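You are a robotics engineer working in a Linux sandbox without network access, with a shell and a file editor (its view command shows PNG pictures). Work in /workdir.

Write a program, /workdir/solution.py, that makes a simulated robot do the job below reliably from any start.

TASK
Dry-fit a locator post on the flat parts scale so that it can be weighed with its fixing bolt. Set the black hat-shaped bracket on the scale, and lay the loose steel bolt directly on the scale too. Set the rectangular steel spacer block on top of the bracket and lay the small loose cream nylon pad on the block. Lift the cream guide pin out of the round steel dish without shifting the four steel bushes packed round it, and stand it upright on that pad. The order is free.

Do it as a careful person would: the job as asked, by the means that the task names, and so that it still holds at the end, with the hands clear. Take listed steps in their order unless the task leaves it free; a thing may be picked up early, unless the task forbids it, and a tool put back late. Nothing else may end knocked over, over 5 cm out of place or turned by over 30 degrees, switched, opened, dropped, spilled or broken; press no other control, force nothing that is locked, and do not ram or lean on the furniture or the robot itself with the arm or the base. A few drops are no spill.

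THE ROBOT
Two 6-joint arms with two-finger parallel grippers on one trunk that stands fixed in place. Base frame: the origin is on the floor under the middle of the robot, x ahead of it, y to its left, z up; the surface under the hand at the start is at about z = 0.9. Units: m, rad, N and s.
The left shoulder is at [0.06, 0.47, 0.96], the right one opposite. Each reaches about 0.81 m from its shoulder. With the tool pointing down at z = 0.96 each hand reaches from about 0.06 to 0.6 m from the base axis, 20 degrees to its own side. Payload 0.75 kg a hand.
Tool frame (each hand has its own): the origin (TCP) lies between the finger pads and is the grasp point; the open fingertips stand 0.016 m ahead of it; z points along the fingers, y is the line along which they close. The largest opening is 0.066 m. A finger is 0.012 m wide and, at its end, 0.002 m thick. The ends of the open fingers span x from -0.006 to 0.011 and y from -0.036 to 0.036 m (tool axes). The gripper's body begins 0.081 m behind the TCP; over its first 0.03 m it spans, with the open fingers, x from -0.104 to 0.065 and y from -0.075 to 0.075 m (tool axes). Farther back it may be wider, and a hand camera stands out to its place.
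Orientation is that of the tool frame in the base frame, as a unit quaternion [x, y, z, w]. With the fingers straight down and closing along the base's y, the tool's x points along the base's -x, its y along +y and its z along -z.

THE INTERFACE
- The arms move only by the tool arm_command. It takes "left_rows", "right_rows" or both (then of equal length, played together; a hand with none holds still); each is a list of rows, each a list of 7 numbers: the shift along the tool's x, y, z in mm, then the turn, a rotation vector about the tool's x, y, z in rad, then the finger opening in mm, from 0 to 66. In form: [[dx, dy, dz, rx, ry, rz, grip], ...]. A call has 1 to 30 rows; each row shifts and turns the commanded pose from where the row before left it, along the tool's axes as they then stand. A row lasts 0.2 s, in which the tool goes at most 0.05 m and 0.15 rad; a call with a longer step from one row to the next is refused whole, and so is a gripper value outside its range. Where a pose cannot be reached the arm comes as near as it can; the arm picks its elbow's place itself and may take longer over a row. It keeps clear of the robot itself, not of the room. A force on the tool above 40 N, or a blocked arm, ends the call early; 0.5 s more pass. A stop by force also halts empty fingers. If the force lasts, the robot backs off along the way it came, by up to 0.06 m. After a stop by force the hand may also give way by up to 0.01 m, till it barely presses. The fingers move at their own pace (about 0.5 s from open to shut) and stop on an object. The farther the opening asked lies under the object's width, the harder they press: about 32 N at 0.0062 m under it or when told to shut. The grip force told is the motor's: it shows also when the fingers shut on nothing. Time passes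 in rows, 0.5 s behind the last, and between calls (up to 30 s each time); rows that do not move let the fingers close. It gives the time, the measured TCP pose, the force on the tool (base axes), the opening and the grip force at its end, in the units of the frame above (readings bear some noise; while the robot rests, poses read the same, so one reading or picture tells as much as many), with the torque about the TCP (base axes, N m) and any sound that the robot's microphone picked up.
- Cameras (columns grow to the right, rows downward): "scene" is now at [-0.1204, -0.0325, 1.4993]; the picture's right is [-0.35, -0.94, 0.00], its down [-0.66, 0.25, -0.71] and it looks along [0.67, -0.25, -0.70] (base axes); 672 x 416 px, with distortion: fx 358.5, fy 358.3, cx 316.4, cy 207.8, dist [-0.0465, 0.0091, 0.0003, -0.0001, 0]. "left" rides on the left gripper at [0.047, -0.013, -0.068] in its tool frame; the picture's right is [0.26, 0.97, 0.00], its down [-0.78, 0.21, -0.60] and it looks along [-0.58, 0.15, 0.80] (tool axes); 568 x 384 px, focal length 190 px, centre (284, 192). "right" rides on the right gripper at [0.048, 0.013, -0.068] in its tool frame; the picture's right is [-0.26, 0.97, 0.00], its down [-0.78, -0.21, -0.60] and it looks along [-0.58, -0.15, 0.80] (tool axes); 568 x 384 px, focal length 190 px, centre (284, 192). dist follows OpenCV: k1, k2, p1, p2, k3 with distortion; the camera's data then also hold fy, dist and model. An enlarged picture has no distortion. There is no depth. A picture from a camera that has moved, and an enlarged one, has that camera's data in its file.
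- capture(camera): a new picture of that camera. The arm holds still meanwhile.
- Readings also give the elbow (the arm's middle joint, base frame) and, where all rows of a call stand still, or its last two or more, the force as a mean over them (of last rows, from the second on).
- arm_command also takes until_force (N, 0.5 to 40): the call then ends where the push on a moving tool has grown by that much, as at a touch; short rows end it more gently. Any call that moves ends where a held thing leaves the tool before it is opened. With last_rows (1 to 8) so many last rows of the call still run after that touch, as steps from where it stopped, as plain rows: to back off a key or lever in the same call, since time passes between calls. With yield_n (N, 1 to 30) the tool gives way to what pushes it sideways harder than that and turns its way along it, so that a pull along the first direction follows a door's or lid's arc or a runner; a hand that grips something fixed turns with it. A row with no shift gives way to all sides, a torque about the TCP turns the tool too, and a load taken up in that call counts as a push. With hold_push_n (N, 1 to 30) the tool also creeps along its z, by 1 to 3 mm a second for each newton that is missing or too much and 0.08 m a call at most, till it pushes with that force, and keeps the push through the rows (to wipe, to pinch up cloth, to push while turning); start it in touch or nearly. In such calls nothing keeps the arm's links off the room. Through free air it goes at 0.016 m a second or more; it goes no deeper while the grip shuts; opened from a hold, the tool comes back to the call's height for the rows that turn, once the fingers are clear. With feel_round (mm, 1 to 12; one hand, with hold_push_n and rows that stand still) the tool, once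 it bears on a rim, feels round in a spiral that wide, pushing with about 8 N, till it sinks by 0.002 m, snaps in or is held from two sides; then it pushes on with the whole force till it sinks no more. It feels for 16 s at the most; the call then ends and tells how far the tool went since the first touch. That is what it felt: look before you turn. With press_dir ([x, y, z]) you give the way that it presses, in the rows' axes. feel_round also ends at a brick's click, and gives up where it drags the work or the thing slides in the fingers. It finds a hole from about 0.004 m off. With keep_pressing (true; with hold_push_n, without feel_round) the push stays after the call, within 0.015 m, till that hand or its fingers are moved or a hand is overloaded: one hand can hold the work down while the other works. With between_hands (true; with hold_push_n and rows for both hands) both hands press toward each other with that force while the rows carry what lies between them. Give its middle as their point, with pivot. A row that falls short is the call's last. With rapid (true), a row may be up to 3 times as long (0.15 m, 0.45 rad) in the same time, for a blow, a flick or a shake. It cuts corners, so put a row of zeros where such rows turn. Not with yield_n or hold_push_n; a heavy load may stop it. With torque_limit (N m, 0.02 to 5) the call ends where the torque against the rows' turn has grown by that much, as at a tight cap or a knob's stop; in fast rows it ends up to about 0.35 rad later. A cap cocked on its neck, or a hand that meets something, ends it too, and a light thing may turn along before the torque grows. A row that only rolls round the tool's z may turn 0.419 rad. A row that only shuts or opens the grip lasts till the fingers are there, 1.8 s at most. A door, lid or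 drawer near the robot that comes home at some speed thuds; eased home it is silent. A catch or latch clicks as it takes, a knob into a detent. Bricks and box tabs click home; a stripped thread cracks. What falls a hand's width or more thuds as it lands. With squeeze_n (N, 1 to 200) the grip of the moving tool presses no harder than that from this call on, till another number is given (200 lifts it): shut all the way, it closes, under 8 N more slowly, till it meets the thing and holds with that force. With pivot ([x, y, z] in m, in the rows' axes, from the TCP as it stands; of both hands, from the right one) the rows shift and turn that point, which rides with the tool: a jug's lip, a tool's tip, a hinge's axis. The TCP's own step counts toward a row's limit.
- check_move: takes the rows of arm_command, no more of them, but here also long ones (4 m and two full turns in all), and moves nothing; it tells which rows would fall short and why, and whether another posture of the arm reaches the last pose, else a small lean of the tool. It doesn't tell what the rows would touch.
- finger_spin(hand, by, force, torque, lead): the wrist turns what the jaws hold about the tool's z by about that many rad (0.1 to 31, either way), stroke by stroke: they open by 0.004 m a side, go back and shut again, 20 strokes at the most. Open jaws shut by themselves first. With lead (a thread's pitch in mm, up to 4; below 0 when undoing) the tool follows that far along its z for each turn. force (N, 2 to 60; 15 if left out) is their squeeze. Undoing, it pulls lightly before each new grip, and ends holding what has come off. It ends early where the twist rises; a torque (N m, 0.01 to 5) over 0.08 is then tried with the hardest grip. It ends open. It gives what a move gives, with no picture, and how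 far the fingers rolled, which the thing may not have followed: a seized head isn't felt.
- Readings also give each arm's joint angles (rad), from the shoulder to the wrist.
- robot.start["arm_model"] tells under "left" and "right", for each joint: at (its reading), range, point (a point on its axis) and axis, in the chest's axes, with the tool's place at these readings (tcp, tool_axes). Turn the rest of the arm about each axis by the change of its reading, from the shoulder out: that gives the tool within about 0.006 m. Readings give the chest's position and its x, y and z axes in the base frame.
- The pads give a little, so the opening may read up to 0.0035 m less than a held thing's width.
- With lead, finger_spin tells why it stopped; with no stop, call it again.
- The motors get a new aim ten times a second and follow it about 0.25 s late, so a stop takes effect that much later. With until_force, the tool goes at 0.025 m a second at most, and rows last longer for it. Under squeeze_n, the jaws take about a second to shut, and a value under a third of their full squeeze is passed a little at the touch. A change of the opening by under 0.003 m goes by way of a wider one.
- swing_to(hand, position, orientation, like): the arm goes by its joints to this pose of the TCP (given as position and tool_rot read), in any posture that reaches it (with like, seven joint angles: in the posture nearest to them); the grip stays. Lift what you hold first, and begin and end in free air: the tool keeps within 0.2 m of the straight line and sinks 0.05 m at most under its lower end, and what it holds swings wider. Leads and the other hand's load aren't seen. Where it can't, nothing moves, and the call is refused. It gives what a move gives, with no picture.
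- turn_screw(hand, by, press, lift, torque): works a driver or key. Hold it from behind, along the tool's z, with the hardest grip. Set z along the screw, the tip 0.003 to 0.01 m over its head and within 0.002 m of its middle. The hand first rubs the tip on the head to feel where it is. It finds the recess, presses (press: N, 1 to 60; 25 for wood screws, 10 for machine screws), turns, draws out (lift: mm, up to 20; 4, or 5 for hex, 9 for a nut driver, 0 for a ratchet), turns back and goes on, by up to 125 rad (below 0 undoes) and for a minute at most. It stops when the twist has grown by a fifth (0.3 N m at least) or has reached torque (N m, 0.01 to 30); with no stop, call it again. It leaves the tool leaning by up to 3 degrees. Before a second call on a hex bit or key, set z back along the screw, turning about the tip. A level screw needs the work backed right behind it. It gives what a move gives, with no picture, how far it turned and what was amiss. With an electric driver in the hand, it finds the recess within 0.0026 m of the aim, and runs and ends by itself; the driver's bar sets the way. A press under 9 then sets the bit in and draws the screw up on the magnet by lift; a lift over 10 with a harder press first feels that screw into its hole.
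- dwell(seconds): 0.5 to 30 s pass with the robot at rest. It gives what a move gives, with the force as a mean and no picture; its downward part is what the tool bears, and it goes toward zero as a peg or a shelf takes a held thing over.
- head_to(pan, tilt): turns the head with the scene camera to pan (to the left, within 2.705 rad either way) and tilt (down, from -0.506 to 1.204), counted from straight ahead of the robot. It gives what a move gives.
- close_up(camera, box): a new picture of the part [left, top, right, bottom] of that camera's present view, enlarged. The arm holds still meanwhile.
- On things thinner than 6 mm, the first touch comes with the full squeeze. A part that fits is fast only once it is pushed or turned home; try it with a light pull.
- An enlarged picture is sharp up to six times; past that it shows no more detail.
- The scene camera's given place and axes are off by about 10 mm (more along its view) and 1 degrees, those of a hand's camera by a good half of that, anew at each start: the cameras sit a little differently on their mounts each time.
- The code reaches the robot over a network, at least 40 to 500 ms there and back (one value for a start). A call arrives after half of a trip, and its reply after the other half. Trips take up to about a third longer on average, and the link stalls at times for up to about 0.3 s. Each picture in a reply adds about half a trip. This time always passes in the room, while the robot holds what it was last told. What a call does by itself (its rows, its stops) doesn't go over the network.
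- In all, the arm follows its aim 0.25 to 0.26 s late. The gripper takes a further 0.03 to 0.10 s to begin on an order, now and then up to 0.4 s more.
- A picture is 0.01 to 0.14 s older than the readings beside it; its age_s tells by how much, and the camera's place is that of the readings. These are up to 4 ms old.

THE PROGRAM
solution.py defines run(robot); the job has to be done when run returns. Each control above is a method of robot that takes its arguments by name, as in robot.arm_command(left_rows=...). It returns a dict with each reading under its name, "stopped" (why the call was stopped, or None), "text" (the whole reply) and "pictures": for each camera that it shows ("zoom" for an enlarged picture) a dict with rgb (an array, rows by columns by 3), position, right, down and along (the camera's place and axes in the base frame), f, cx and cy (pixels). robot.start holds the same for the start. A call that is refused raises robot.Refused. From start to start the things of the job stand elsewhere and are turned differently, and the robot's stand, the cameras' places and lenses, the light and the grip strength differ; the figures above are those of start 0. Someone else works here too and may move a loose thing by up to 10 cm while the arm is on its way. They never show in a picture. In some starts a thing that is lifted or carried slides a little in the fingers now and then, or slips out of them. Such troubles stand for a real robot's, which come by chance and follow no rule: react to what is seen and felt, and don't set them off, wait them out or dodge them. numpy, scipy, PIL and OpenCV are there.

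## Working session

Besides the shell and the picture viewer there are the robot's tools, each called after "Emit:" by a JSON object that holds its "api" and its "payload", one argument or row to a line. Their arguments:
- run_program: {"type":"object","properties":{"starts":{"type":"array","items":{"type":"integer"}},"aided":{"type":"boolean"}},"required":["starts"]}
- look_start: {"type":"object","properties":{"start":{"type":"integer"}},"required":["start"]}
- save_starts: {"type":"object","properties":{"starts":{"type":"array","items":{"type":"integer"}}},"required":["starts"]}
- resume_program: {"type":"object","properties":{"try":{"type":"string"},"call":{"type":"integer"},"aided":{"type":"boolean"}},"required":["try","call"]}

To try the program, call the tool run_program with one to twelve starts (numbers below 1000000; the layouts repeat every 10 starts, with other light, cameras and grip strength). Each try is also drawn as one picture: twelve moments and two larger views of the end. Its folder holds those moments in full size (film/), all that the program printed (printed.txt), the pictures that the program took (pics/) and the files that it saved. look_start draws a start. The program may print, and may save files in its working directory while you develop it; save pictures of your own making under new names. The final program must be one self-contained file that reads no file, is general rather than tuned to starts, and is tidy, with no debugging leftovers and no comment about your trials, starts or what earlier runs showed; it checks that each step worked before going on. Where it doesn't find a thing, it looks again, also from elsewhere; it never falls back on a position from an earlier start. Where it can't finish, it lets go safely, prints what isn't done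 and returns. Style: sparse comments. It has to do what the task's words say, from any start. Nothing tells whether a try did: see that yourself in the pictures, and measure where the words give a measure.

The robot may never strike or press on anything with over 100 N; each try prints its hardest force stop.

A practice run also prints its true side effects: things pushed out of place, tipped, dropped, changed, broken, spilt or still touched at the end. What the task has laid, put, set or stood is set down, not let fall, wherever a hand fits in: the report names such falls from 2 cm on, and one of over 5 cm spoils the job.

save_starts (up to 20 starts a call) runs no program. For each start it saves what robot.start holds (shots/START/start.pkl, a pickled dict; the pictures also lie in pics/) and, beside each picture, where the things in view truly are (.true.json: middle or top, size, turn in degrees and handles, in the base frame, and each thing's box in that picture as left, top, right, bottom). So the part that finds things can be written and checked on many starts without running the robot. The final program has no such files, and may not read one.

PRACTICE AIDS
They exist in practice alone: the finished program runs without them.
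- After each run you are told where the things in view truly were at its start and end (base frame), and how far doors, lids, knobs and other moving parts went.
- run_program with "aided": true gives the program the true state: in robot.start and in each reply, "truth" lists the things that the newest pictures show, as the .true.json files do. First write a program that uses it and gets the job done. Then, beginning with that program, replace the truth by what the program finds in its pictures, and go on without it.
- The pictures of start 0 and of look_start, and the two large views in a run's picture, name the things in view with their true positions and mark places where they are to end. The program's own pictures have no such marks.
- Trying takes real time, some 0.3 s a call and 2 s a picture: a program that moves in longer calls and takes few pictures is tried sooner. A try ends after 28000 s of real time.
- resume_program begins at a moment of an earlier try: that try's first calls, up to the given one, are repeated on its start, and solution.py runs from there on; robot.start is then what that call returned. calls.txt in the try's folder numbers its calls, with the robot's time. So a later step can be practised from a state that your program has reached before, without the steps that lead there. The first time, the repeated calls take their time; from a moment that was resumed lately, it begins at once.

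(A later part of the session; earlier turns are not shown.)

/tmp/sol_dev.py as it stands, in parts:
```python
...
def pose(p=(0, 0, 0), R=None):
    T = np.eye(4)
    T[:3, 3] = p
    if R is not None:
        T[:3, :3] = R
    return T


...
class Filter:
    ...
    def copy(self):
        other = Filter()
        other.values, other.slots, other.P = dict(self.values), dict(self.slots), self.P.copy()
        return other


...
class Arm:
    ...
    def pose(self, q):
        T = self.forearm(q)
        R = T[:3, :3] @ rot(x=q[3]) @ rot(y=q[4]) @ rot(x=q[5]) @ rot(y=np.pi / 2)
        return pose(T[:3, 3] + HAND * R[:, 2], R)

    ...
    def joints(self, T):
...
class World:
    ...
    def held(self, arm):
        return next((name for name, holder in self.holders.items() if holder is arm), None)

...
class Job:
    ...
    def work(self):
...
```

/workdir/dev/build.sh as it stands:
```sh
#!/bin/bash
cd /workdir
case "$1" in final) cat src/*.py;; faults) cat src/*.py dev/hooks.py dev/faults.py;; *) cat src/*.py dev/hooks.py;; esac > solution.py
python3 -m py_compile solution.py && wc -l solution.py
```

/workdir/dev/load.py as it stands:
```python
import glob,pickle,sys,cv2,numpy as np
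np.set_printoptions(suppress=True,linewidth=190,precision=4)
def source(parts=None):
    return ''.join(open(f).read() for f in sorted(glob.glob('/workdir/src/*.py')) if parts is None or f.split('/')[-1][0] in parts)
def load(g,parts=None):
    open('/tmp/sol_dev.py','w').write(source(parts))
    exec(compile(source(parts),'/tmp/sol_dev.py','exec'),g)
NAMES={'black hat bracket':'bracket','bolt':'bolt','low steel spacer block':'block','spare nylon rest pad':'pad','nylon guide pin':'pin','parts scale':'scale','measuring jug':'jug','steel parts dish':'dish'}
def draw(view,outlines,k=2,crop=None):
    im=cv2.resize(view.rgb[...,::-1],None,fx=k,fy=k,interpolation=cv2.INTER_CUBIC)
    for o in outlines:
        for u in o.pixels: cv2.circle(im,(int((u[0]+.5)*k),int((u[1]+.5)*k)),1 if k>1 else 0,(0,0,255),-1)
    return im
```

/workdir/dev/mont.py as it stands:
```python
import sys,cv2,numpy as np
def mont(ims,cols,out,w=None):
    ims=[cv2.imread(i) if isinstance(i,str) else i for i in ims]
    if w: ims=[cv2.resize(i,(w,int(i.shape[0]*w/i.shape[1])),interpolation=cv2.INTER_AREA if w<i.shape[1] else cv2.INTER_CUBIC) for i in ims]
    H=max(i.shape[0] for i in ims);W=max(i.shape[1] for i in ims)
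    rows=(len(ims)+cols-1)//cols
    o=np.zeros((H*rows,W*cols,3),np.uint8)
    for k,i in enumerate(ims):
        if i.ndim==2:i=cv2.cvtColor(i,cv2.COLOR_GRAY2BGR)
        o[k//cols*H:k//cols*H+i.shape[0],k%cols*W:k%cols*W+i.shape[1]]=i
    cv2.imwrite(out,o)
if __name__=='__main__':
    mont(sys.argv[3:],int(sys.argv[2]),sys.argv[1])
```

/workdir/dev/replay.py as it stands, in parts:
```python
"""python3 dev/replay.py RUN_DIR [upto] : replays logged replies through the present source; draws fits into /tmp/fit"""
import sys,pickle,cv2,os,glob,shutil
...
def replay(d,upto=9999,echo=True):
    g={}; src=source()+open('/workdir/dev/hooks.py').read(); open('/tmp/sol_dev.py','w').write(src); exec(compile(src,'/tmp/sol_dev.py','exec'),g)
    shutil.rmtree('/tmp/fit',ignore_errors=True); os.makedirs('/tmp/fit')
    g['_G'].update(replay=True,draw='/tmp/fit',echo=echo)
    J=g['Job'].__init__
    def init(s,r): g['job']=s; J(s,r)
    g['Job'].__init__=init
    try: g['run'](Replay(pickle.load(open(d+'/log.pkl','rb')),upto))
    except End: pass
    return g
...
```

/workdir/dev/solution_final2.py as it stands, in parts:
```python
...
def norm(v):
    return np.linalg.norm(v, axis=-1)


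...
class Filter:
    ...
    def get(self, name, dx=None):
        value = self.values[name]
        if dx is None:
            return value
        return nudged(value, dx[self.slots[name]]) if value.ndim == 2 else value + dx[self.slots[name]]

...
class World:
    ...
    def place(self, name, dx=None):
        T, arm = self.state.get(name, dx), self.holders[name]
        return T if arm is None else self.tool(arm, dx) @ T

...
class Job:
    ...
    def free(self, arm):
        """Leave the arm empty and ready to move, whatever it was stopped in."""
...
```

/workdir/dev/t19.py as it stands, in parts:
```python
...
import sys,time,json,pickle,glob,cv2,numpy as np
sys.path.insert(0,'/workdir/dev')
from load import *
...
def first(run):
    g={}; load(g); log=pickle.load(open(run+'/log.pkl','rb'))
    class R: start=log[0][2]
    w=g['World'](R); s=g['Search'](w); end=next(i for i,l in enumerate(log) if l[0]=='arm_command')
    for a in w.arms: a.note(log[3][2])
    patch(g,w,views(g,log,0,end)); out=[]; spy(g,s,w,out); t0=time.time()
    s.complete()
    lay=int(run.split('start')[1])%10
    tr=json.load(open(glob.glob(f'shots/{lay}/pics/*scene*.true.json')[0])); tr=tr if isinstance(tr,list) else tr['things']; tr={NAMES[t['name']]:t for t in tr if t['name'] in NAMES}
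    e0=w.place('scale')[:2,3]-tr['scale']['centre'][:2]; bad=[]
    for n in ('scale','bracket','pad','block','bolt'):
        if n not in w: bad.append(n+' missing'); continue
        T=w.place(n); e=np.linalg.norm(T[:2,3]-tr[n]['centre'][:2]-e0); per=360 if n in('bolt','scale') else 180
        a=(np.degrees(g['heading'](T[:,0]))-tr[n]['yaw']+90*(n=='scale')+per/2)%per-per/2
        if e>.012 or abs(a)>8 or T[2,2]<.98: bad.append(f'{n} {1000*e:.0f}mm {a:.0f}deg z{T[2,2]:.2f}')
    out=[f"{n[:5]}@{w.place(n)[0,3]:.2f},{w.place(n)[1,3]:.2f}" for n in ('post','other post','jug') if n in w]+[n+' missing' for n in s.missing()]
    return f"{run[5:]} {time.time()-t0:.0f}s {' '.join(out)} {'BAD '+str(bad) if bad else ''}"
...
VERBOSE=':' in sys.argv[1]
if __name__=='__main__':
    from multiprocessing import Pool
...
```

View /workdir/runs/019_start71/film.png

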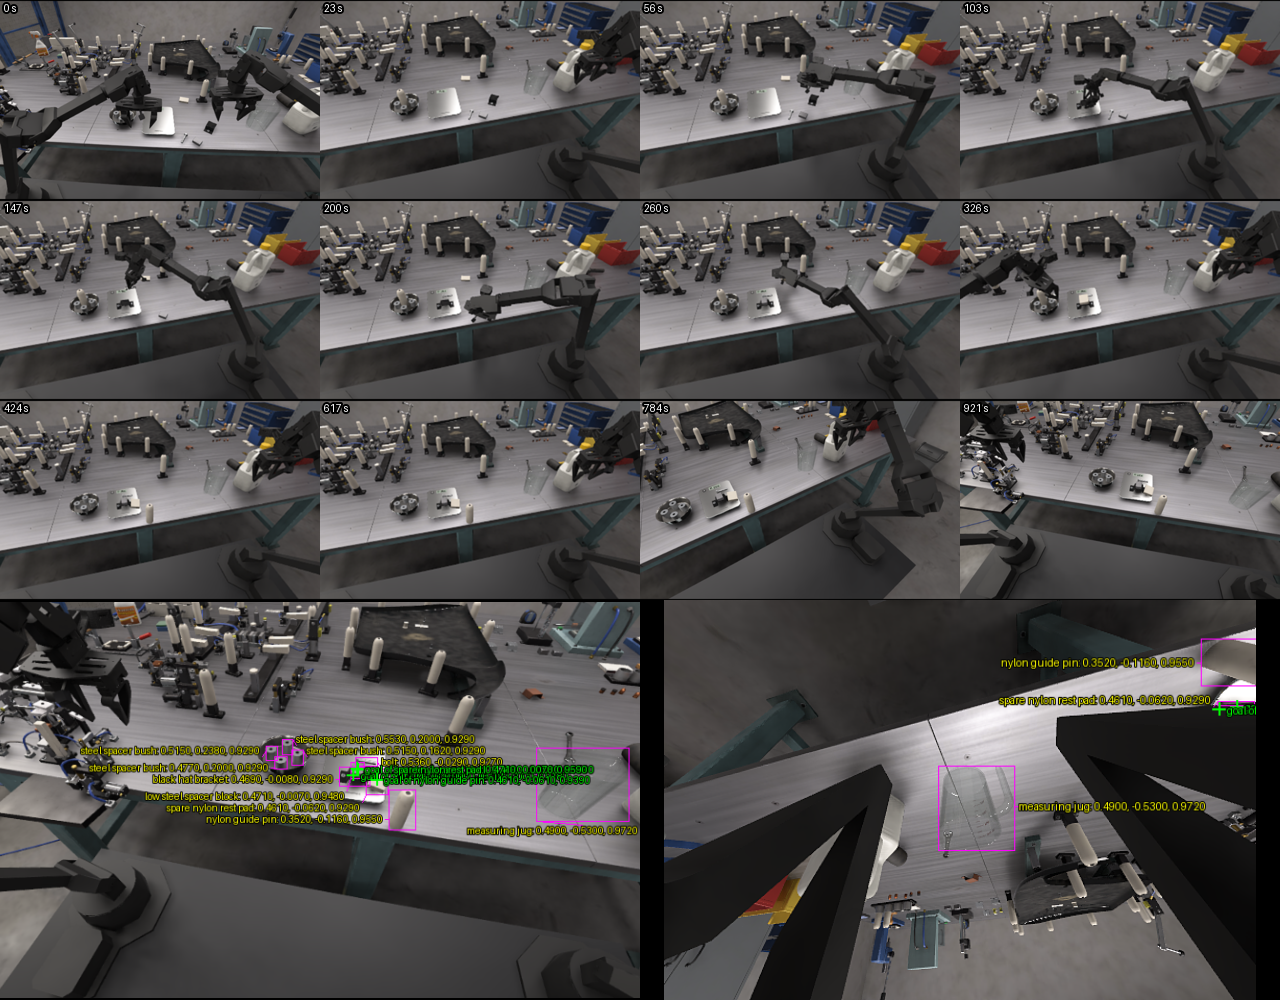

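View /workdir/view/m71.png

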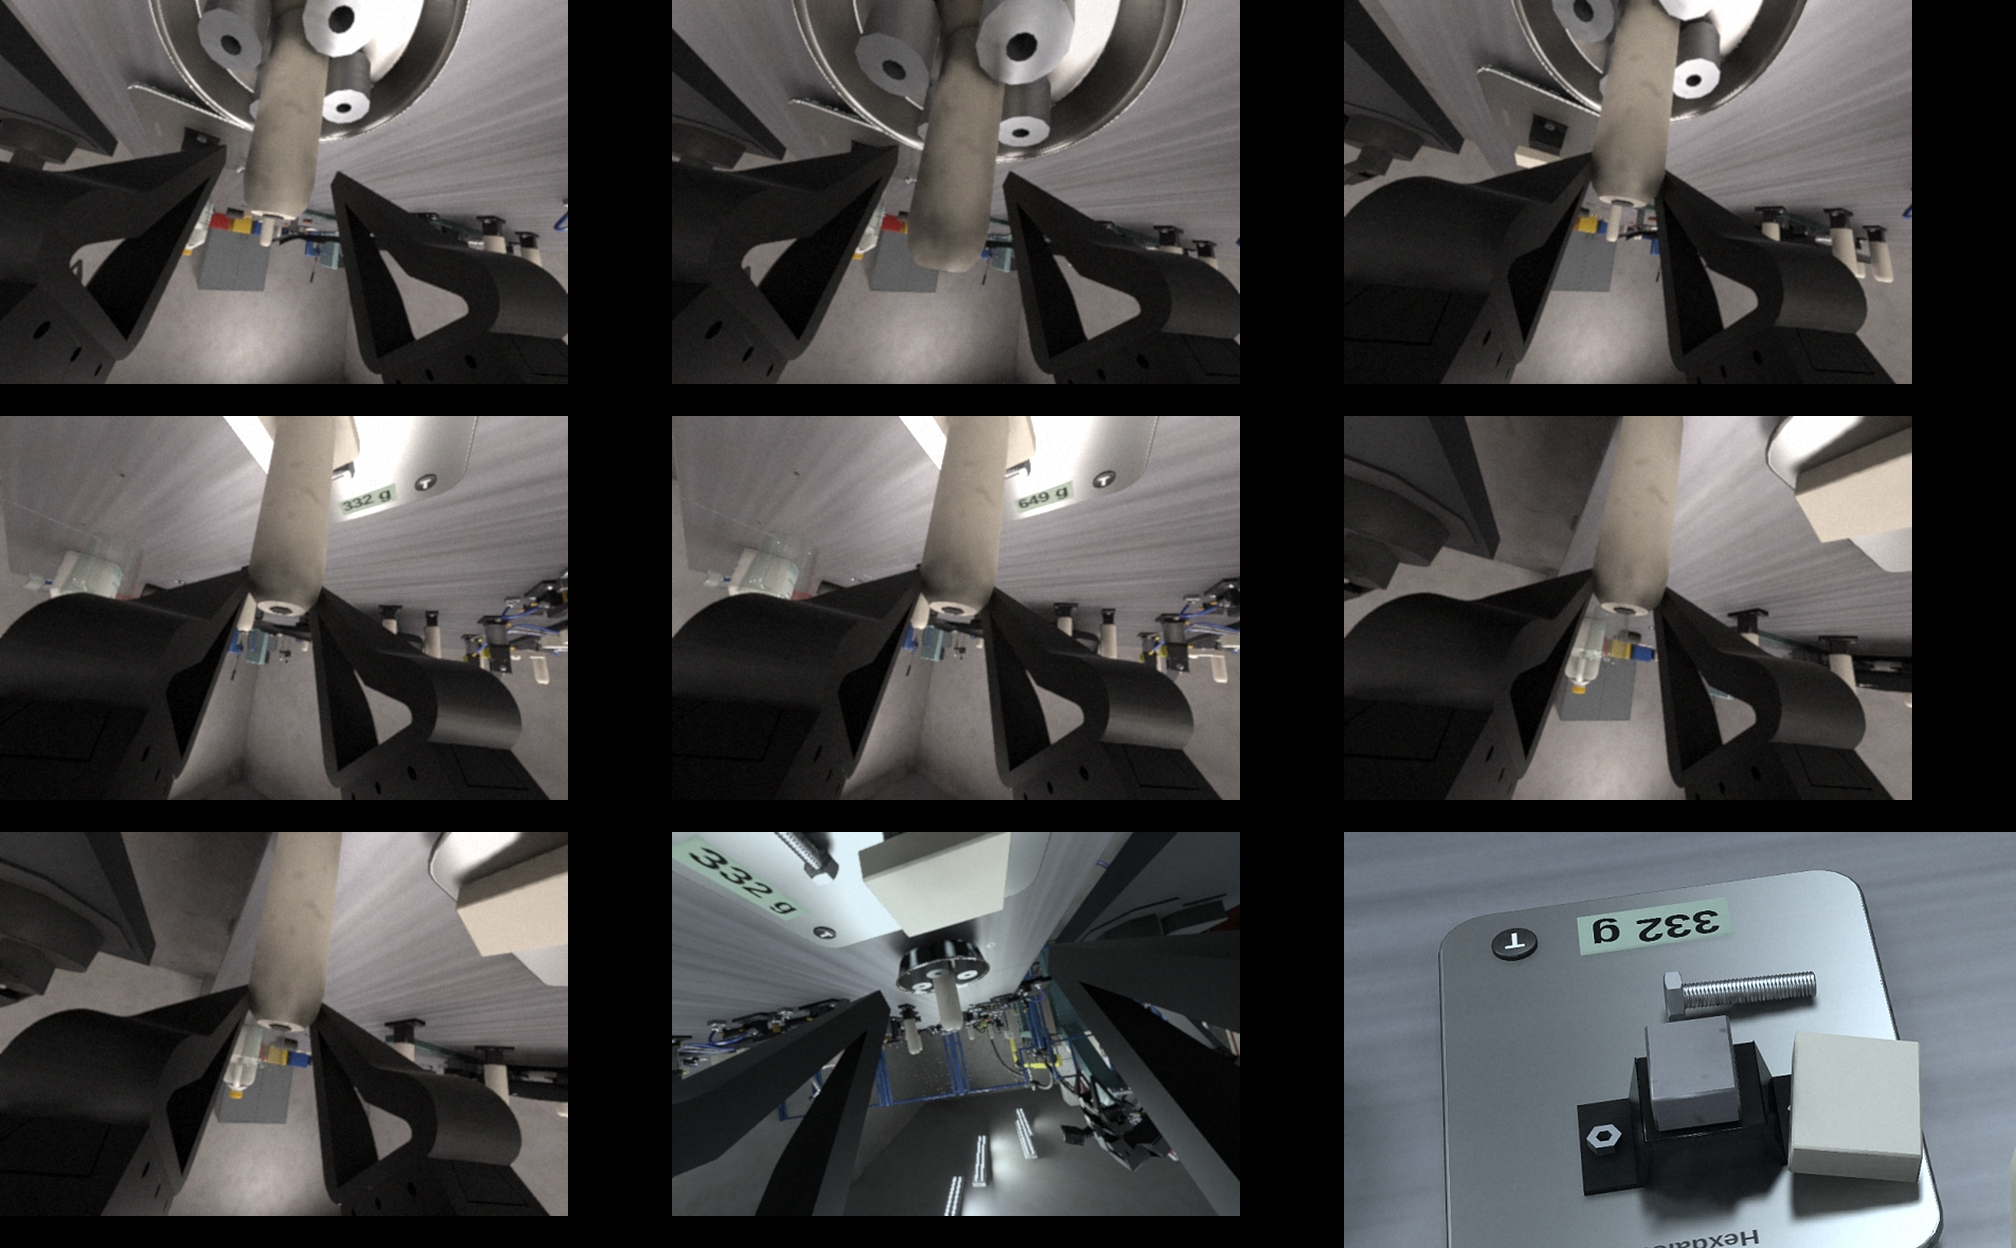

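```bash
cd /workdir && dev/build.sh
```

```text
1800 solution.py
```

Emit:
{"api": "run_program", "payload": {
  "starts": [71],
  "aided": true
}}

```text
start 71: the program ran to its end; ended at 397 s after 161 calls; force stops 0; side effects: none; picture: runs/020_start71/film.png
truly, at the start (base frame, m): black hat bracket middle [0.47, -0.282, 0.911], turned -33.0 degrees; parts scale pan top [0.487, 0.0, 0.918], turned 90.0 degrees; bolt middle [0.383, -0.127, 0.909], turned 150.0 degrees; low steel spacer block middle [0.366, -0.19, 0.908], turned -129.0 degrees; spare nylon rest pad middle [0.704, -0.167, 0.907], turned 166.0 degrees; nylon guide pin middle [0.515, 0.2, 0.969], turned 90.0 degrees; steel spacer bush middle [0.515, 0.238, 0.929], turned 90.0 degrees; steel spacer bush middle [0.515, 0.162, 0.929], turned 90.0 degrees; steel spacer bush middle [0.477, 0.2, 0.929], turned 90.0 degrees; steel spacer bush middle [0.553, 0.2, 0.929], turned 90.0 degrees; parts scale middle [0.505, 0.0, 0.909], turned 90.0 degrees; steel parts dish middle [0.515, 0.2, 0.921], turned 90.0 degrees; parts scale tare button middle [0.591, 0.055, 0.919], slid to -0.0 (shut 0.0, open 0.002); measuring jug middle [0.49, -0.53, 0.972], turned 120.0 degrees
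truly, at the end (base frame, m): black hat bracket middle [0.487, -0.009, 0.929], turned 0.0 degrees; parts scale pan top [0.487, 0.0, 0.918], turned 90.0 degrees; bolt middle [0.453, 0.05, 0.927], turned 179.0 degrees; low steel spacer block middle [0.488, -0.009, 0.948], turned 0.0 degrees; spare nylon rest pad middle [0.49, -0.009, 0.963], turned -92.0 degrees; nylon guide pin middle [0.49, -0.008, 1.025], turned 43.0 degrees; steel spacer bush middle [0.515, 0.238, 0.929], turned 90.0 degrees; steel spacer bush middle [0.515, 0.162, 0.929], turned 90.0 degrees; steel spacer bush middle [0.477, 0.2, 0.929], turned 90.0 degrees; steel spacer bush middle [0.553, 0.2, 0.929], turned 90.0 degrees; measuring jug middle [0.49, -0.53, 0.972], turned 120.0 degrees; lid middle [0.51, -0.8, 1.16], turned 110.0 degrees
truly, parts that move: parts scale tare button slides from 0 (shut) to 2 (open) mm: -0 at the start, -0 to -0 on the way, -0 at the end
the bracket has shifted
the right arm stopped: stopped in row 14 (right hand): the held thing left the tool; the commanded pose is now the measured one
calls 162 real 752 {'swing_to': 6, 'capture': 64, 'close_up': 54, 'arm_command': 519} ['[22] TROUBLE the bracket has shifted', '[31] TROUBLE the right arm stopped: stopped in row 14 (right hand): the held thing left the tool; the commanded pose is now the measured one']
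```

```bash
cd /workdir
cat > dev/replay2.py <<'EOF'
"""python3 dev/replay2.py RUN LOG_RUN [last picture number]: replay from saved pictures alone; moves are taken as ideal"""
import sys,pickle,cv2,os,glob,shutil,json,numpy as np
sys.path.insert(0,'/workdir/dev')
from load import source
class End(BaseException): pass
def picture(f):
    return dict(json.load(open(f[:-4]+'.json')),rgb=cv2.imread(f)[...,::-1].copy())
def replay(run,logrun,upto=9999,echo=True,first=0,setup=None):
    g={}; src=source()+open('/workdir/dev/hooks.py').read(); open('/tmp/sol_dev.py','w').write(src); exec(compile(src,'/tmp/sol_dev.py','exec'),g)
    shutil.rmtree('/tmp/fit',ignore_errors=True); os.makedirs('/tmp/fit')
    G=g['_G']; G.update(replay=True,draw='/tmp/fit',echo=echo)
    files=[f for f in sorted(glob.glob(run+'/pics/*.png')) if first<int(os.path.basename(f)[:3])]
    class Log: log=[0]; truth={}
    G['log']=Log
    class R:
        class Refused(Exception): pass
        start=pickle.load(open(logrun+'/log.pkl','rb'))[0][2]
        def next(s,kind):
            if not files or int(os.path.basename(files[0])[:3])>upto: raise End
            if not files[0].endswith(kind+'.png'): print('DIVERGED at',files[0],'wanted',kind); raise End
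            f=files.pop(0); Log.log=[0]*(int(os.path.basename(f)[:3])+1); return dict(pictures={kind:picture(f)})
        def capture(s,camera): return s.next(camera)
        def close_up(s,camera,box): return s.next('zoom')
        def head_to(s,**k): pass
    A=g['Arm']; job=g['job']=g['Job'](R()); w=job.world
    def drive(s,path,paces,free=True): s.q=np.array(path[-1]); s.aim=s.q
    def swing(s,T): s.q=s.aim=s.joints(T)
    def fingers(s,opening,squeeze=200):
        s.grip=min(opening,g['WIDEST'])
        if opening>0: s.opening=s.grip
        elif not w.held(s): s.opening=G['width']-0.0012
    tr=g['Planner'].transfer
    def transfer(s,*a):
        r=tr(s,*a)
        if r: G['width']=r[1].width
        return r
    hv=g['World'].hand_view
    def hand_view(s,arm):
        q=arm.q; v=hv(s,arm); d=1000*g['norm'](arm.pose(q)[:3,3]-arm.pose(arm.q)[:3,3]); a=np.abs(q-arm.q).max()
        if d>5 or a>.05: g['_say'](f'OFF {d:.0f}mm {a:.2f}rad')
        G['view']=v; return v
    A.drive,A.swing,A.fingers,g['Planner'].transfer,g['World'].hand_view=drive,swing,fingers,transfer,hand_view
    if setup: setup(g,job)
    try: job.work()
    except End: pass
    return g
if __name__=='__main__':
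    replay(sys.argv[1],sys.argv[2],int(sys.argv[3]) if len(sys.argv)>3 else 9999)
    import resource; print('peak MB',resource.getrusage(resource.RUSAGE_SELF).ru_maxrss//1024)
EOF
export OMP_NUM_THREADS=1; time python3 dev/replay2.py runs/019_start71 runs/020_start71 170 > /tmp/r71.txt 2>&1; grep -n -E "OFF|DIVERGED|TROUBLE|plan|peak|Error" /tmp/r71.txt | cut -c1-200; tail -22 /tmp/r71.txt | cut -c1-230
```

```text
36:[17] plan bracket right cost 0.3 (0.1) w 0.044 [ 469.5 -286.5  925.3] pitch 32 yaw -33 -> [468.4 -20.5 943.5] pitch 32 yaw -270
44:[36] plan bracket right cost 0.2 (0.0) w 0.0428 [ 460.9 -282.   961.5] pitch 32 yaw -33 -> [462.3 -16.7 942.8] pitch 32 yaw -270
49:[52] plan bolt right cost 1.2 (0.4) w 0.0096 [ 375.8 -129.1  916.3] pitch 46 yaw -29 -> [532.  -34.4 934.7] pitch 46 yaw -270
50:[52] plan bolt left cost 2.5 (0.3) w 0.0096 [ 375.8 -129.1  916.3] pitch 46 yaw -29 -> [531.9  10.9 934.7] pitch 46 yaw -90
55:[66] plan bolt right cost 0.8 (0.0) w 0.0084 [ 374.1 -128.3  954.6] pitch 45 yaw -29 -> [532.  -34.3 934.7] pitch 45 yaw 89
62:[79] plan block right cost 0.4 (0.3) w 0.04 [ 357.3 -189.2  918.7] pitch 32 yaw -39 -> [465.2 -15.4 959.1] pitch 32 yaw 89
63:[79] plan block left cost 1.9 (1.8) w 0.04 [ 355.4 -187.6  916.4] pitch 51 yaw -39 -> [457.5 -10.  956.8] pitch 51 yaw -1
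72:[92] plan block right cost 0.4 (0.0) w 0.0388 [ 355.9 -187.1  957.8] pitch 31 yaw -39 -> [465.3 -15.3 957.6] pitch 29 yaw 90
77:[107] plan pad right cost 4.0 (4.0) w 0.06 [ 692.1 -167.2  916.4] pitch 51 yaw -13 -> [459.3  -8.7 972.9] pitch 51 yaw -1
79:[114] OFF 6mm 0.01rad
83:[122] plan pad right cost 0.0 (0.0) w 0.0588 [ 688.7 -169.   956.5] pitch 51 yaw -14 -> [466.6 -16.5 974.9] pitch 50 yaw 89
85:[128] OFF 5mm 0.01rad
89:[137] plan pin left cost 0.1 (0.1) w 0.036 [509.1 201.2 987.9] pitch 40 yaw -75 -> [ 463.1   -5.4 1044.2] pitch 40 yaw -45
98:[156] plan pin left cost 0.0 (0.0) w 0.0348 [ 515.4  199.6 1030.2] pitch 40 yaw -75 -> [ 466.9   -8.1 1047.5] pitch 42 yaw -46
99:[159] OFF 9mm 0.09rad
102:[161] OFF 22mm 0.10rad
105:[165] OFF 167mm 0.41rad
108:[165] TROUBLE the pin is not where it was
110:[165] plan pin left cost 0.8 (0.0) w 0.0348 [ 348.5 -118.9 1007.1] pitch 38 yaw -76 -> [ 346.6 -116.5  979.2] pitch 42 yaw -45
111:[168] OFF 6mm 0.89rad
114:[168] TROUBLE the pin has shifted
154:AttributeError: 'R' object has no attribute 'arm_command'
  File "/workdir/dev/replay2.py", line 44, in replay
    try: job.work()
         ~~~~~~~~^^
  File "/tmp/sol_dev.py", line 1687, in work
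    self.clear()
    ~~~~~~~~~~^^
  File "/tmp/sol_dev.py", line 1679, in clear
    self.free(arm)
    ~~~~~~~~~^^^^^
  File "/tmp/sol_dev.py", line 1670, in free
    arm.let_go()
    ~~~~~~~~~~^^
  File "/tmp/sol_dev.py", line 763, in let_go
    self.play(self.upright_steps(-0.005, 60), until_force=25)
    ~~~~~~~~~^^^^^^^^^^^^^^^^^^^^^^^^^^^^^^^^^^^^^^^^^^^^^^^^
  File "/tmp/sol_dev.py", line 741, in play
    self.call("arm_command", **{self.side + "_rows": rows[i:i + 30]}, **options)
    ~~~~~~~~~^^^^^^^^^^^^^^^^^^^^^^^^^^^^^^^^^^^^^^^^^^^^^^^^^^^^^^^^^^^^^^^^^^^
  File "/tmp/sol_dev.py", line 730, in call
    reply = getattr(self.robot, control)(**arguments)
            ~~~~~~~^^^^^^^^^^^^^^^^^^^^^
AttributeError: 'R' object has no attribute 'arm_command'
real	2m5.449s
user	2m2.369s
sys	0m2.820s
```

```bash
cd /workdir; sed -n 89,114p /tmp/r71.txt | cut -c1-260; ls /tmp/fit | tr '\n' ' '; python3 dev/mont.py view/m71b.png 2 /tmp/fit/{152,156,159,161}.jpg; python3 -c "
import cv2; im=cv2.imread('view/m71b.png'); print(im.shape); cv2.imwrite('view/m71b.png',cv2.resize(im,None,fx=.7,fy=.7,interpolation=cv2.INTER_AREA))"
```

```text
[137] plan pin left cost 0.1 (0.1) w 0.036 [509.1 201.2 987.9] pitch 40 yaw -75 -> [ 463.1   -5.4 1044.2] pitch 40 yaw -45
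[142] eye True [100.   97.5] [ 0.9  2.6 -3.  -2.3  0.7  8.3]
[142] see left  scale 0.84 dish 0.82 pin 0.89 post 0.67 bracket 0.72 pad 0.70 bolt 0.59 | tool moved [-4.1 -4.9  1.1][-0.9 -0.6 -0.7]
[144] see left  scale 0.90 dish 0.81 pin 0.50 bracket 0.72 pad 0.75 bolt 0.61 | tool moved [-0.9  0.4  0.5][-0.4  0.2  0.1]
[147] see left  scale 0.84 dish 0.89 pin 0.79 post 0.69 bracket 0.69 pad 0.95 block 0.90 | tool moved [ 1.5  2.1 -2. ][ 0.2 -0.1  0. ]
[150] see left  scale 0.80 dish 0.88 pin 0.84 post 0.88 bracket 0.82 | tool moved [ 0.1 -0.1 -0.4][-0.1 -0.  -0.1]
[152] see left  scale 0.84 dish 0.93 pin 0.91 | tool moved [-0.2 -0.2  0.1][-0.1 -0.1  0.1]
[156] see left  scale 0.83 dish 0.89 pin 0.46 inhand[ 1.2 -0.6  2.3][ 0.6  1.3 -0.5] bracket 0.65 pad 0.88 block 0.72 | tool moved [ 0.   0.2 -0.2][ 0. -0.  0.]
[156] see left  scale 0.83 dish 0.89 pin 0.63 inhand[ 7.6 -0.8  9.9][ 0.5  0.2 -0.4] bracket 0.65 pad 0.88 block 0.72 | tool moved [ 0.   0.2 -0.2][ 0. -0.  0.]
[156] plan pin left cost 0.0 (0.0) w 0.0348 [ 515.4  199.6 1030.2] pitch 40 yaw -75 -> [ 466.9   -8.1 1047.5] pitch 42 yaw -46
[159] OFF 9mm 0.09rad
[159] see left  scale 0.91 pin 0.44 inhand[1.  0.1 1.5][-0.  -0.1  0. ] pad 0.85 bolt 0.60 | tool moved [-0.2  0.3  0.8][-0.  -0.   0.1]
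[159] see left  scale 0.91 pin 0.54 inhand[3.4 0.  4.5][-0.2 -0.6  0.2] pad 0.85 bolt 0.60 | tool moved [-0.2  0.3  0.8][-0.  -0.   0.1]
[161] OFF 22mm 0.10rad
[161] see left  scale 0.86 pin 0.47 inhand[0.8 0.  0.1][-0.1  0.3  0.1] pad 0.84 bolt 0.66 | tool moved [-0.  -0.1 -0. ][ 0.  0. -0.]
[161] see left  scale 0.86 pin 0.51 inhand[4.  0.  3.9][-0.   0.2  0. ] pad 0.86 bolt 0.66 | tool moved [-0.  -0.1 -0. ][ 0.  0. -0.]
[165] OFF 167mm 0.41rad
[165] see left  scale 0.67 pin 0.41 inhand[ 0. -0.  0.][-0.  0. -0.] post 0.67 | tool moved [-0.1 -0.5  0. ][ 0.1 -0.1 -0.1]
[165] see left  scale 0.67 pin 0.50 inhand[ 5.8 -0.1  3.4][ 1.5  5.4 -1.9] post 0.66 | tool moved [ 0.5 -0.3  0.2][ 0.1 -0.  -0.1]
[165] TROUBLE the pin is not where it was
the pin is not where it was
[165] plan pin left cost 0.8 (0.0) w 0.0348 [ 348.5 -118.9 1007.1] pitch 38 yaw -76 -> [ 346.6 -116.5  979.2] pitch 42 yaw -45
[168] OFF 6mm 0.89rad
[168] see left  scale 0.64 pin 0.35 inhand[ 0. -0.  0.][-0. -0. -0.] post 0.70 | tool moved [0.4 0.  0. ][ 0.1 -0.   0. ]
[168] see left  scale 0.64 pin 0.53 inhand[ 8.5 -0.1  5.9][ 0.1  1.6 -0.1] post 0.70 | tool moved [0.4 0.  0. ][ 0.1 -0.   0. ]
[168] TROUBLE the pin has shifted
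008.jpg 009.jpg 011.jpg 013.jpg 014.jpg 015.jpg 017.jpg 020.jpg 023.jpg 027.jpg 030.jpg 032.jpg 036.jpg 040.jpg 043.jpg 048.jpg 052.jpg 057.jpg 060.jpg 062.jpg 066.jpg 070.jpg 073.jpg 075.jpg 079.jpg 084.jpg 086.jpg 089.jpg 092.jpg 096.jpg 098.jpg 103.jpg 107.jpg 111.jpg 114.jpg 118.jpg 122.jpg 125.jpg 128.jpg 133.jpg 137.jpg 142.jpg 144.jpg 147.jpg 150.jpg 152.jpg 156.jpg 159.jpg 161.jpg 165.jpg 168.jpg (1536, 2272, 3)
```

View /workdir/view/m71b.png

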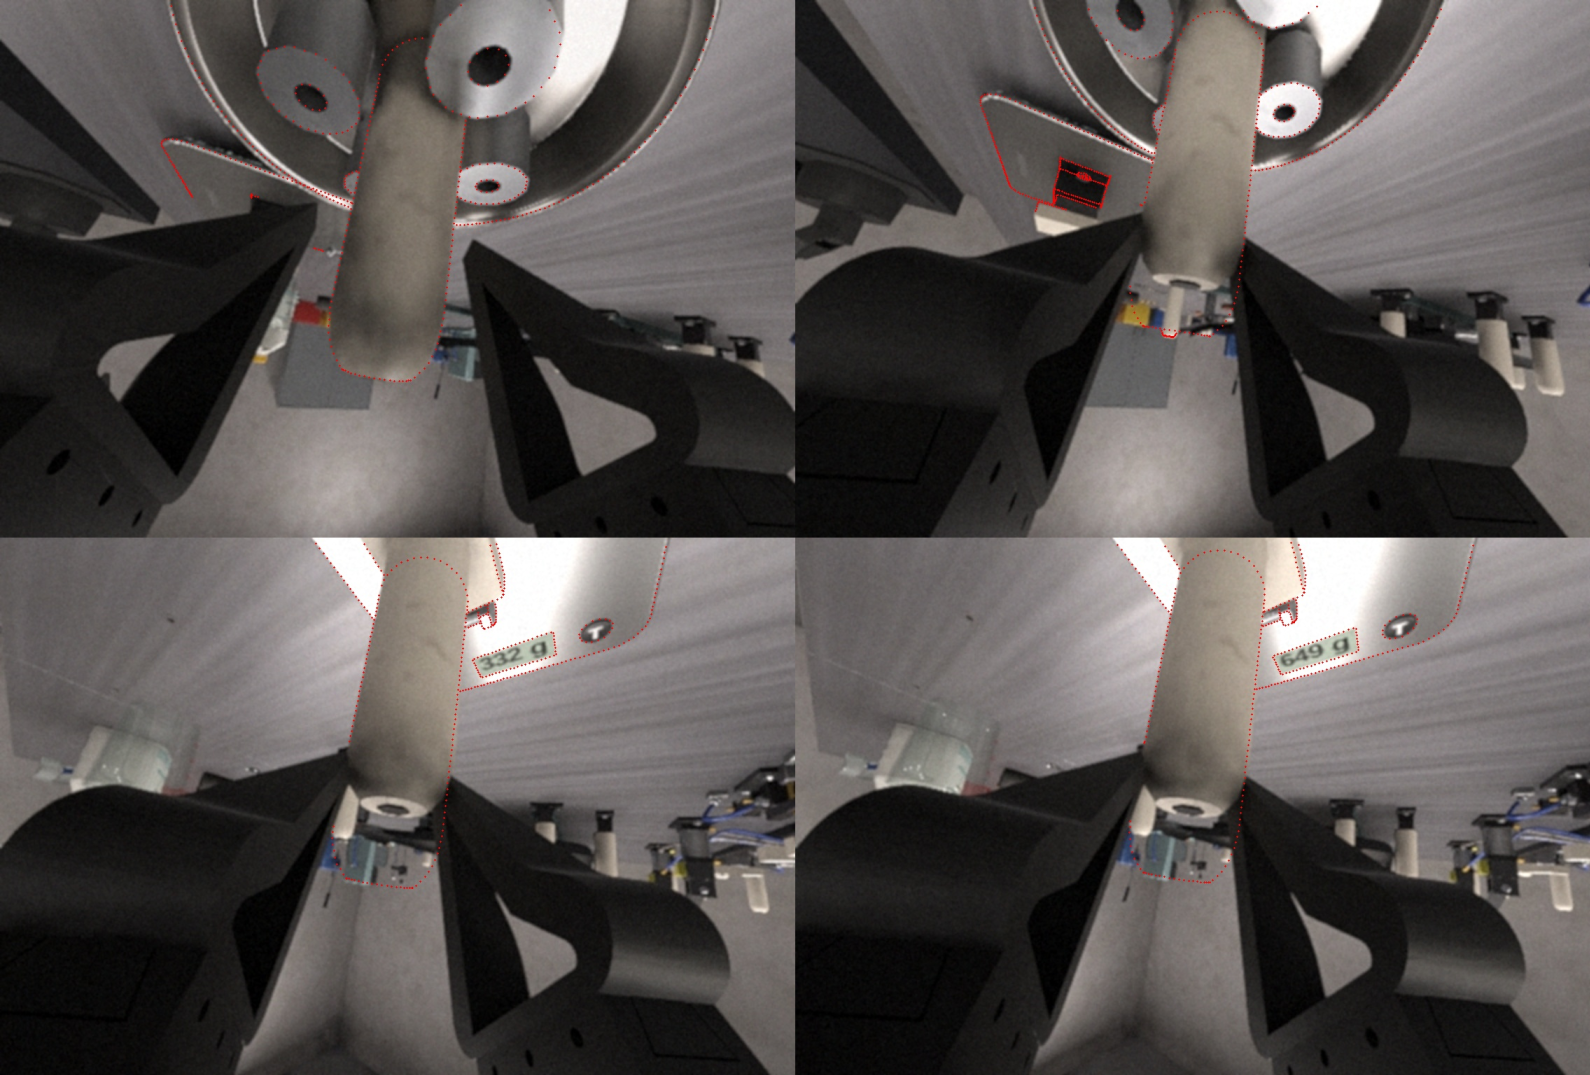

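```bash
cd /workdir
cat > dev/t20.py <<'EOF'
"""019_start71: recovery part, from the head pictures after the pad was swept off"""
import sys; sys.path.insert(0,'/workdir/dev')
import replay2 as RP, numpy as np, pickle, os, glob
def setup(g,job):
    w=job.world; G=g['_G']
    if os.path.exists('/tmp/s71.pkl'):
        vals,slots,P,holders,eyes=pickle.load(open('/tmp/s71.pkl','rb')); A={a.side:a for a in w.arms}
        key=lambda k:A[k[1]] if k[0]=='A' else (A[k[1]],'shake') if k[0]=='S' else k[1]
        w.state.values={key(k):v for k,v in vals.items()}; w.state.slots={key(k):v for k,v in slots.items()}; w.state.P=P
        w.holders.update(holders); w.head=g['View'](RP.picture('runs/019_start71/pics/005_scene.png')); w.head_pose=g['HEAD_POSES'][0]
        for a in w.arms: a.eye=eyes[a.side]; a.sightings=2
        job.placed|={'bracket','bolt','block','pad'}; w.lost_at['pin'].append(np.array([.35,-.117,.955]))
if __name__=='__main__':
  if not os.path.exists('/tmp/s71.pkl'):
    g=RP.replay('runs/019_start71','runs/020_start71',152,echo=False); w=g['job'].world
    key=lambda k:('N',k) if isinstance(k,str) else ('S',k[0].side) if isinstance(k,tuple) else ('A',k.side)
    pickle.dump(({key(k):v for k,v in w.state.values.items()},{key(k):v for k,v in w.state.slots.items()},w.state.P,{n:None for n in w.holders if n!='pin'},{a.side:a.eye for a in w.arms}),open('/tmp/s71.pkl','wb'))
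    import resource; print('peak MB',resource.getrusage(resource.RUSAGE_SELF).ru_maxrss//1024)
  g=RP.replay('runs/019_start71','runs/020_start71',int(sys.argv[1]),first=176,setup=setup)
  w=g['job'].world; print({n:(w.place(n)[:3,3].round(3),w.place(n)[2,:3].round(2)) for n in w.holders if n in g['PARTS']})
EOF
export OMP_NUM_THREADS=1; time python3 dev/t20.py 204 2>&1 | cut -c1-250 | tail -50
```

```text
peak MB 488
[177] see head  scale 0.90 bracket 0.65 pad 0.15 block 1.00 bolt 0.93
[177] see head  scale 0.90 bracket 0.66 pad 0.61 block 0.70 bolt 0.89
[177] see head  scale 0.90 bracket 0.66 pad 0.62 block 0.72 bolt 0.89
[178] see head  scale 0.90 bracket 0.65 pad 0.59 block 0.79 bolt 0.89
[179] see head  scale 0.90 bracket 0.69 pad 0.58 block 0.75 bolt 0.89
[180] see head  scale 0.87 dish 0.94 bracket 1.00
[183] see head  scale 0.83 dish 0.80 post 0.85 bracket 0.57 pad 0.58 block 0.90 bolt 0.89
[183] see head  scale 0.84 dish 0.88 post 0.67 other post 0.80 bracket 0.63 pad 0.60 block 0.90 bolt 0.89
[183] see head  scale 0.85 post 0.90
[183] see head  pin 0.12
[183] see head  pin 0.93
[184] see head  pin 0.94
[184] plan pad right cost 0.3 (0.2) w 0.046 [454.1 -23.4 973. ] pitch 51 yaw -10 -> [461.9 -12.3 972.9] pitch 51 yaw -2
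[184] plan pad left cost 0.2 (0.2) w 0.046 [454.7 -23.5 973.8] pitch 46 yaw -10 -> [469.9  -5.4 973.7] pitch 46 yaw -92
[188] OFF 5mm 0.01rad
[188] see left  scale 0.70 dish 0.88 post 0.76 other post 0.84 bracket 0.78 pad 0.37 | tool moved [-0.7 -0.3  0.5][ 0.  -0.   0.1]
[188] see left  scale 0.70 dish 0.88 post 0.76 other post 0.84 bracket 0.78 pad 0.40 | tool moved [-0.7 -0.3  0.5][ 0.  -0.   0.1]
[188] see left  scale 0.71 dish 0.88 post 0.76 other post 0.79 bracket 0.68 pad 0.60 bolt 0.87 | tool moved [-1.  -0.4  0.6][-0.  -0.1  0.1]
[188] TROUBLE the pad has shifted
the pad has shifted
[188] plan pad right cost 2.9 (2.4) w 0.046 [457.3 -20.9 960.3] pitch 58 yaw -12 -> [460.1 -12.  967.5] pitch 67 yaw -2
[188] plan pad left cost 2.0 (2.0) w 0.046 [459.3 -21.1 962.6] pitch 40 yaw -12 -> [469.6  -4.7 970.2] pitch 49 yaw -92
DIVERGED at runs/019_start71/pics/193_right.png wanted left
{'bracket': (array([ 0.5, -0. ,  0.9]), array([ 0., -0.,  1.])), 'pad': (array([ 0.5, -0. ,  1. ]), array([ 0.1, -0.1,  1. ])), 'block': (array([ 0.5, -0. ,  0.9]), array([-0.,  0.,  1.])), 'bolt': (array([ 0.5, -0. ,  0.9]), array([-0.,  0.,  1.])),
real	3m3.150s
user	2m57.435s
sys	0m5.397s
```

```bash
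cd /workdir && python3 dev/mont.py view/m71c.png 2 /tmp/fit/{177,188}.jpg && python3 -c "
import cv2; im=cv2.imread('view/m71c.png'); cv2.imwrite('view/m71c.png',cv2.resize(im,None,fx=.6,fy=.6,interpolation=cv2.INTER_AREA))"; grep -h -o -E "(bracket|bolt|block|pad|pin) [01]\.[0-9]+(\[[^]]*\])? inhand\[[^]]*\]\[[^]]*\]" runs/01[236]*/trace.txt | python3 -c "
import sys,re,numpy as np,collections
A=collections.defaultdict(list)
for l in sys.stdin:
    n,a=l.split()[:2]; a=float(a[:4]); m=re.search(r'inhand\[([^]]*)\]\[([^]]*)\]',l); d=np.array(m[1].split(),float); r=np.array(m[2].split(),float)
    A[n].append(a)
    if np.linalg.norm(d)>5: print(n,a,d,r)
for n,a in A.items(): print(n,len(a),np.percentile(a,[0,2,10,25,50,90]).round(2))
"
```

```text
pad 0.86 [3.2 0.1 4.9] [-0.2  2.5 -0.3]
pad 0.84 [ 4.5 -0.3  2.7] [-0.5 -0.2 -0.1]
bracket 0.91 [1.8 0.1 6.7] [-0.3 -1.8  0.3]
pad 0.88 [-4.9 -0.2 -1.4] [ 0.  -0.9  0.3]
bracket 0.87 [ 0.9 -0.1  5. ] [ 0.5 -1.2  0. ]
bracket 0.81 [1.9 0.1 5. ] [-0.3 -5.3 -0.2]
pad 0.89 [-6.9 -0.4  7.1] [-8.1 -0.4 -8.6]
bracket 116 [0.79 0.83 0.86 0.88 0.91 0.95]
bolt 127 [0.63 0.66 0.71 0.77 0.83 0.93]
block 113 [0.28 0.72 0.81 0.86 0.89 0.94]
pad 113 [0.75 0.8  0.86 0.88 0.92 0.95]
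pin 114 [0.78 0.79 0.83 0.86 0.9  0.95]
```

View /workdir/view/m71c.png

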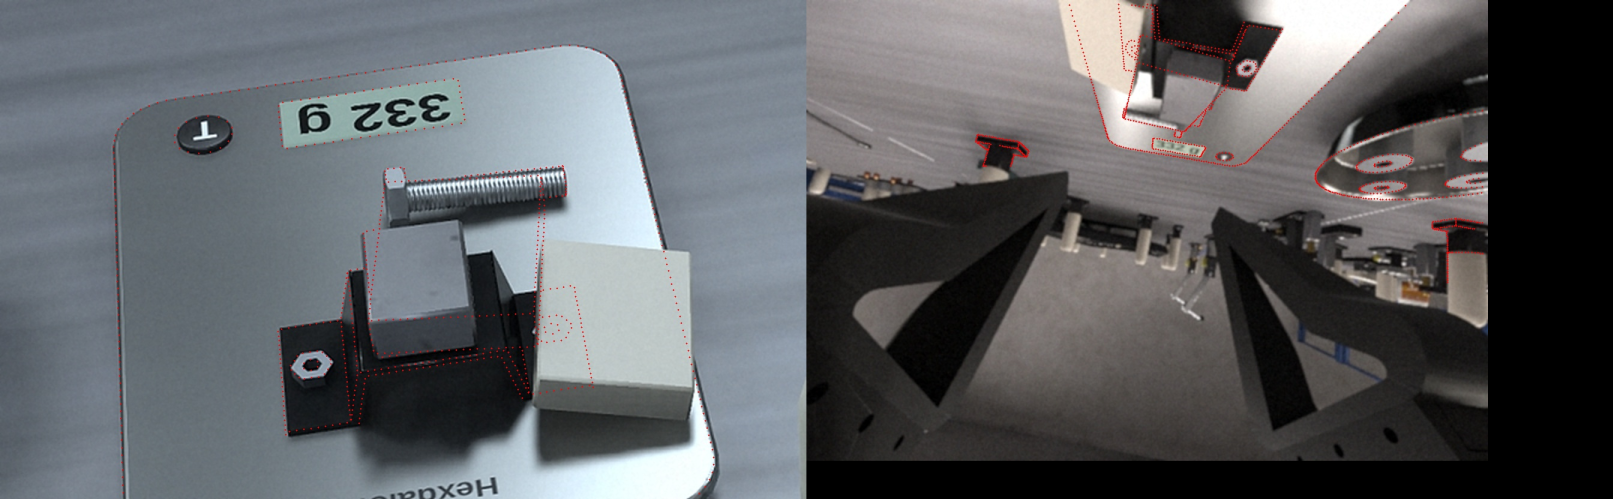

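```bash
cd /workdir; python3 - <<'EOF'
import glob,re,collections
for f in sorted(glob.glob('runs/01[23468]*/trace.txt')+glob.glob('runs/020*/trace.txt')):
    L=open(f).read().split('\n'); by=collections.OrderedDict(); first=next(i for i,l in enumerate(L) if ' drive ' in l)
    tr={}
    for l in L[first:]:
        m=re.match(r'\[(\d+)\] see (left|right) (.*)',l)
        if m: by.setdefault(int(m[1]),[]).append(dict((n,float(a)) for n,a in re.findall(r'(bracket|bolt|block|pad|pin|scale) ([01]\.\d\d)',m[3])))
        m=re.match(r'\[(\d+)\] TROUBLE (.*)',l)
        if m: tr[int(m[1])]=m[2][:30]
    out=[]
    for i,v in by.items():
        if len(v)>1 and len(v)<5:
            n=min(v[0],key=lambda n:v[0][n]-max(x.get(n,0) for x in v)) if v[0] else None
            if n and (max(x.get(n,0) for x in v)-v[0][n]>.1 or i in tr): out.append(f"{i}:{n[:3]} "+'>'.join(f"{x.get(n,0):.2f}"[1:] for x in v)+(' !'+tr[i][4:].split(' ',1)[1][:7] if i in tr else ''))
    if out: print(f[5:16],' | '.join(out)[:330])
EOF
```

```text
012_start9/ 42:bol .47>.66>.65
013_start21 51:bol .71>.83
013_start22 86:pad .02>.85 !has shi
013_start26 39:bol .57>.70>.71
013_start27 31:bra .01>.05>.03 !is not 
013_start28 82:blo .50>.82
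013_start29 42:bol .46>.49>.56 | 44:bol .57>.72>.77
014_start30 53:bol .01>.11>.10 !is not  | 89:bol .08>.31>.22 !is not  | 140:bol .02>.36>.28 !is not  | 168:bol .35>.35>.37 !is not  | 197:bol .25>.45>.32 !is not  | 225:bol .14>.26>.18 !is not 
014_start32 43:bol .45>.58>.58 | 45:bol .54>.84
014_start33 40:bol .56>.78 | 141:pad .41>.38>.48 !is not  | 153:pad .29>.35>.44 !is not  | 165:pad .36>.40>.46 !is not  | 175:pad .19>.37>.62 !has shi | 180:pad .32>.43>.31 !is not  | 190:pad .21>.50>.53 !has shi | 193:pad .47>.50>.65 !has shi
014_start34 166:pin .07>.71>.24 !has shi | 203:pin .41>.41>.59 !is not  | 227:pin .16>.51>.27 !has shi | 233:pin .51>.49>.89 | 268:pin .22>.80 !has shi
014_start35 138:pin .30>.70>.90 !has shi
014_start37 40:bol .60>.71>.71 | 44:bol .61>.74>.71
014_start38 61:blo .01>.74 !has shi
014_start39 43:bol .49>.63>.67 | 48:bol .60>.76>.78 | 78:bra .18>.23>.20 !is not 
016_start40 43:bol .56>.54>.68
016_start41 74:bol .72>.89
016_start43 23:bra .03>.87 !has shi
016_start45 48:bol .66>.86 !has shi
016_start46 47:bol .60>.73>.76 | 49:bol .11>.21>.31 !is not 
016_start47 43:bol .12>.62>.63 !has shi
016_start48 44:bol .56>.66>.68
016_start50 86:pad .08>.84 !has shi
018_start60 48:bol .62>.66>.73 | 118:pad .09>.93 !has shi
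020_start71 22:bra .03>.91 !has shi | 90:bol .54>.76
```

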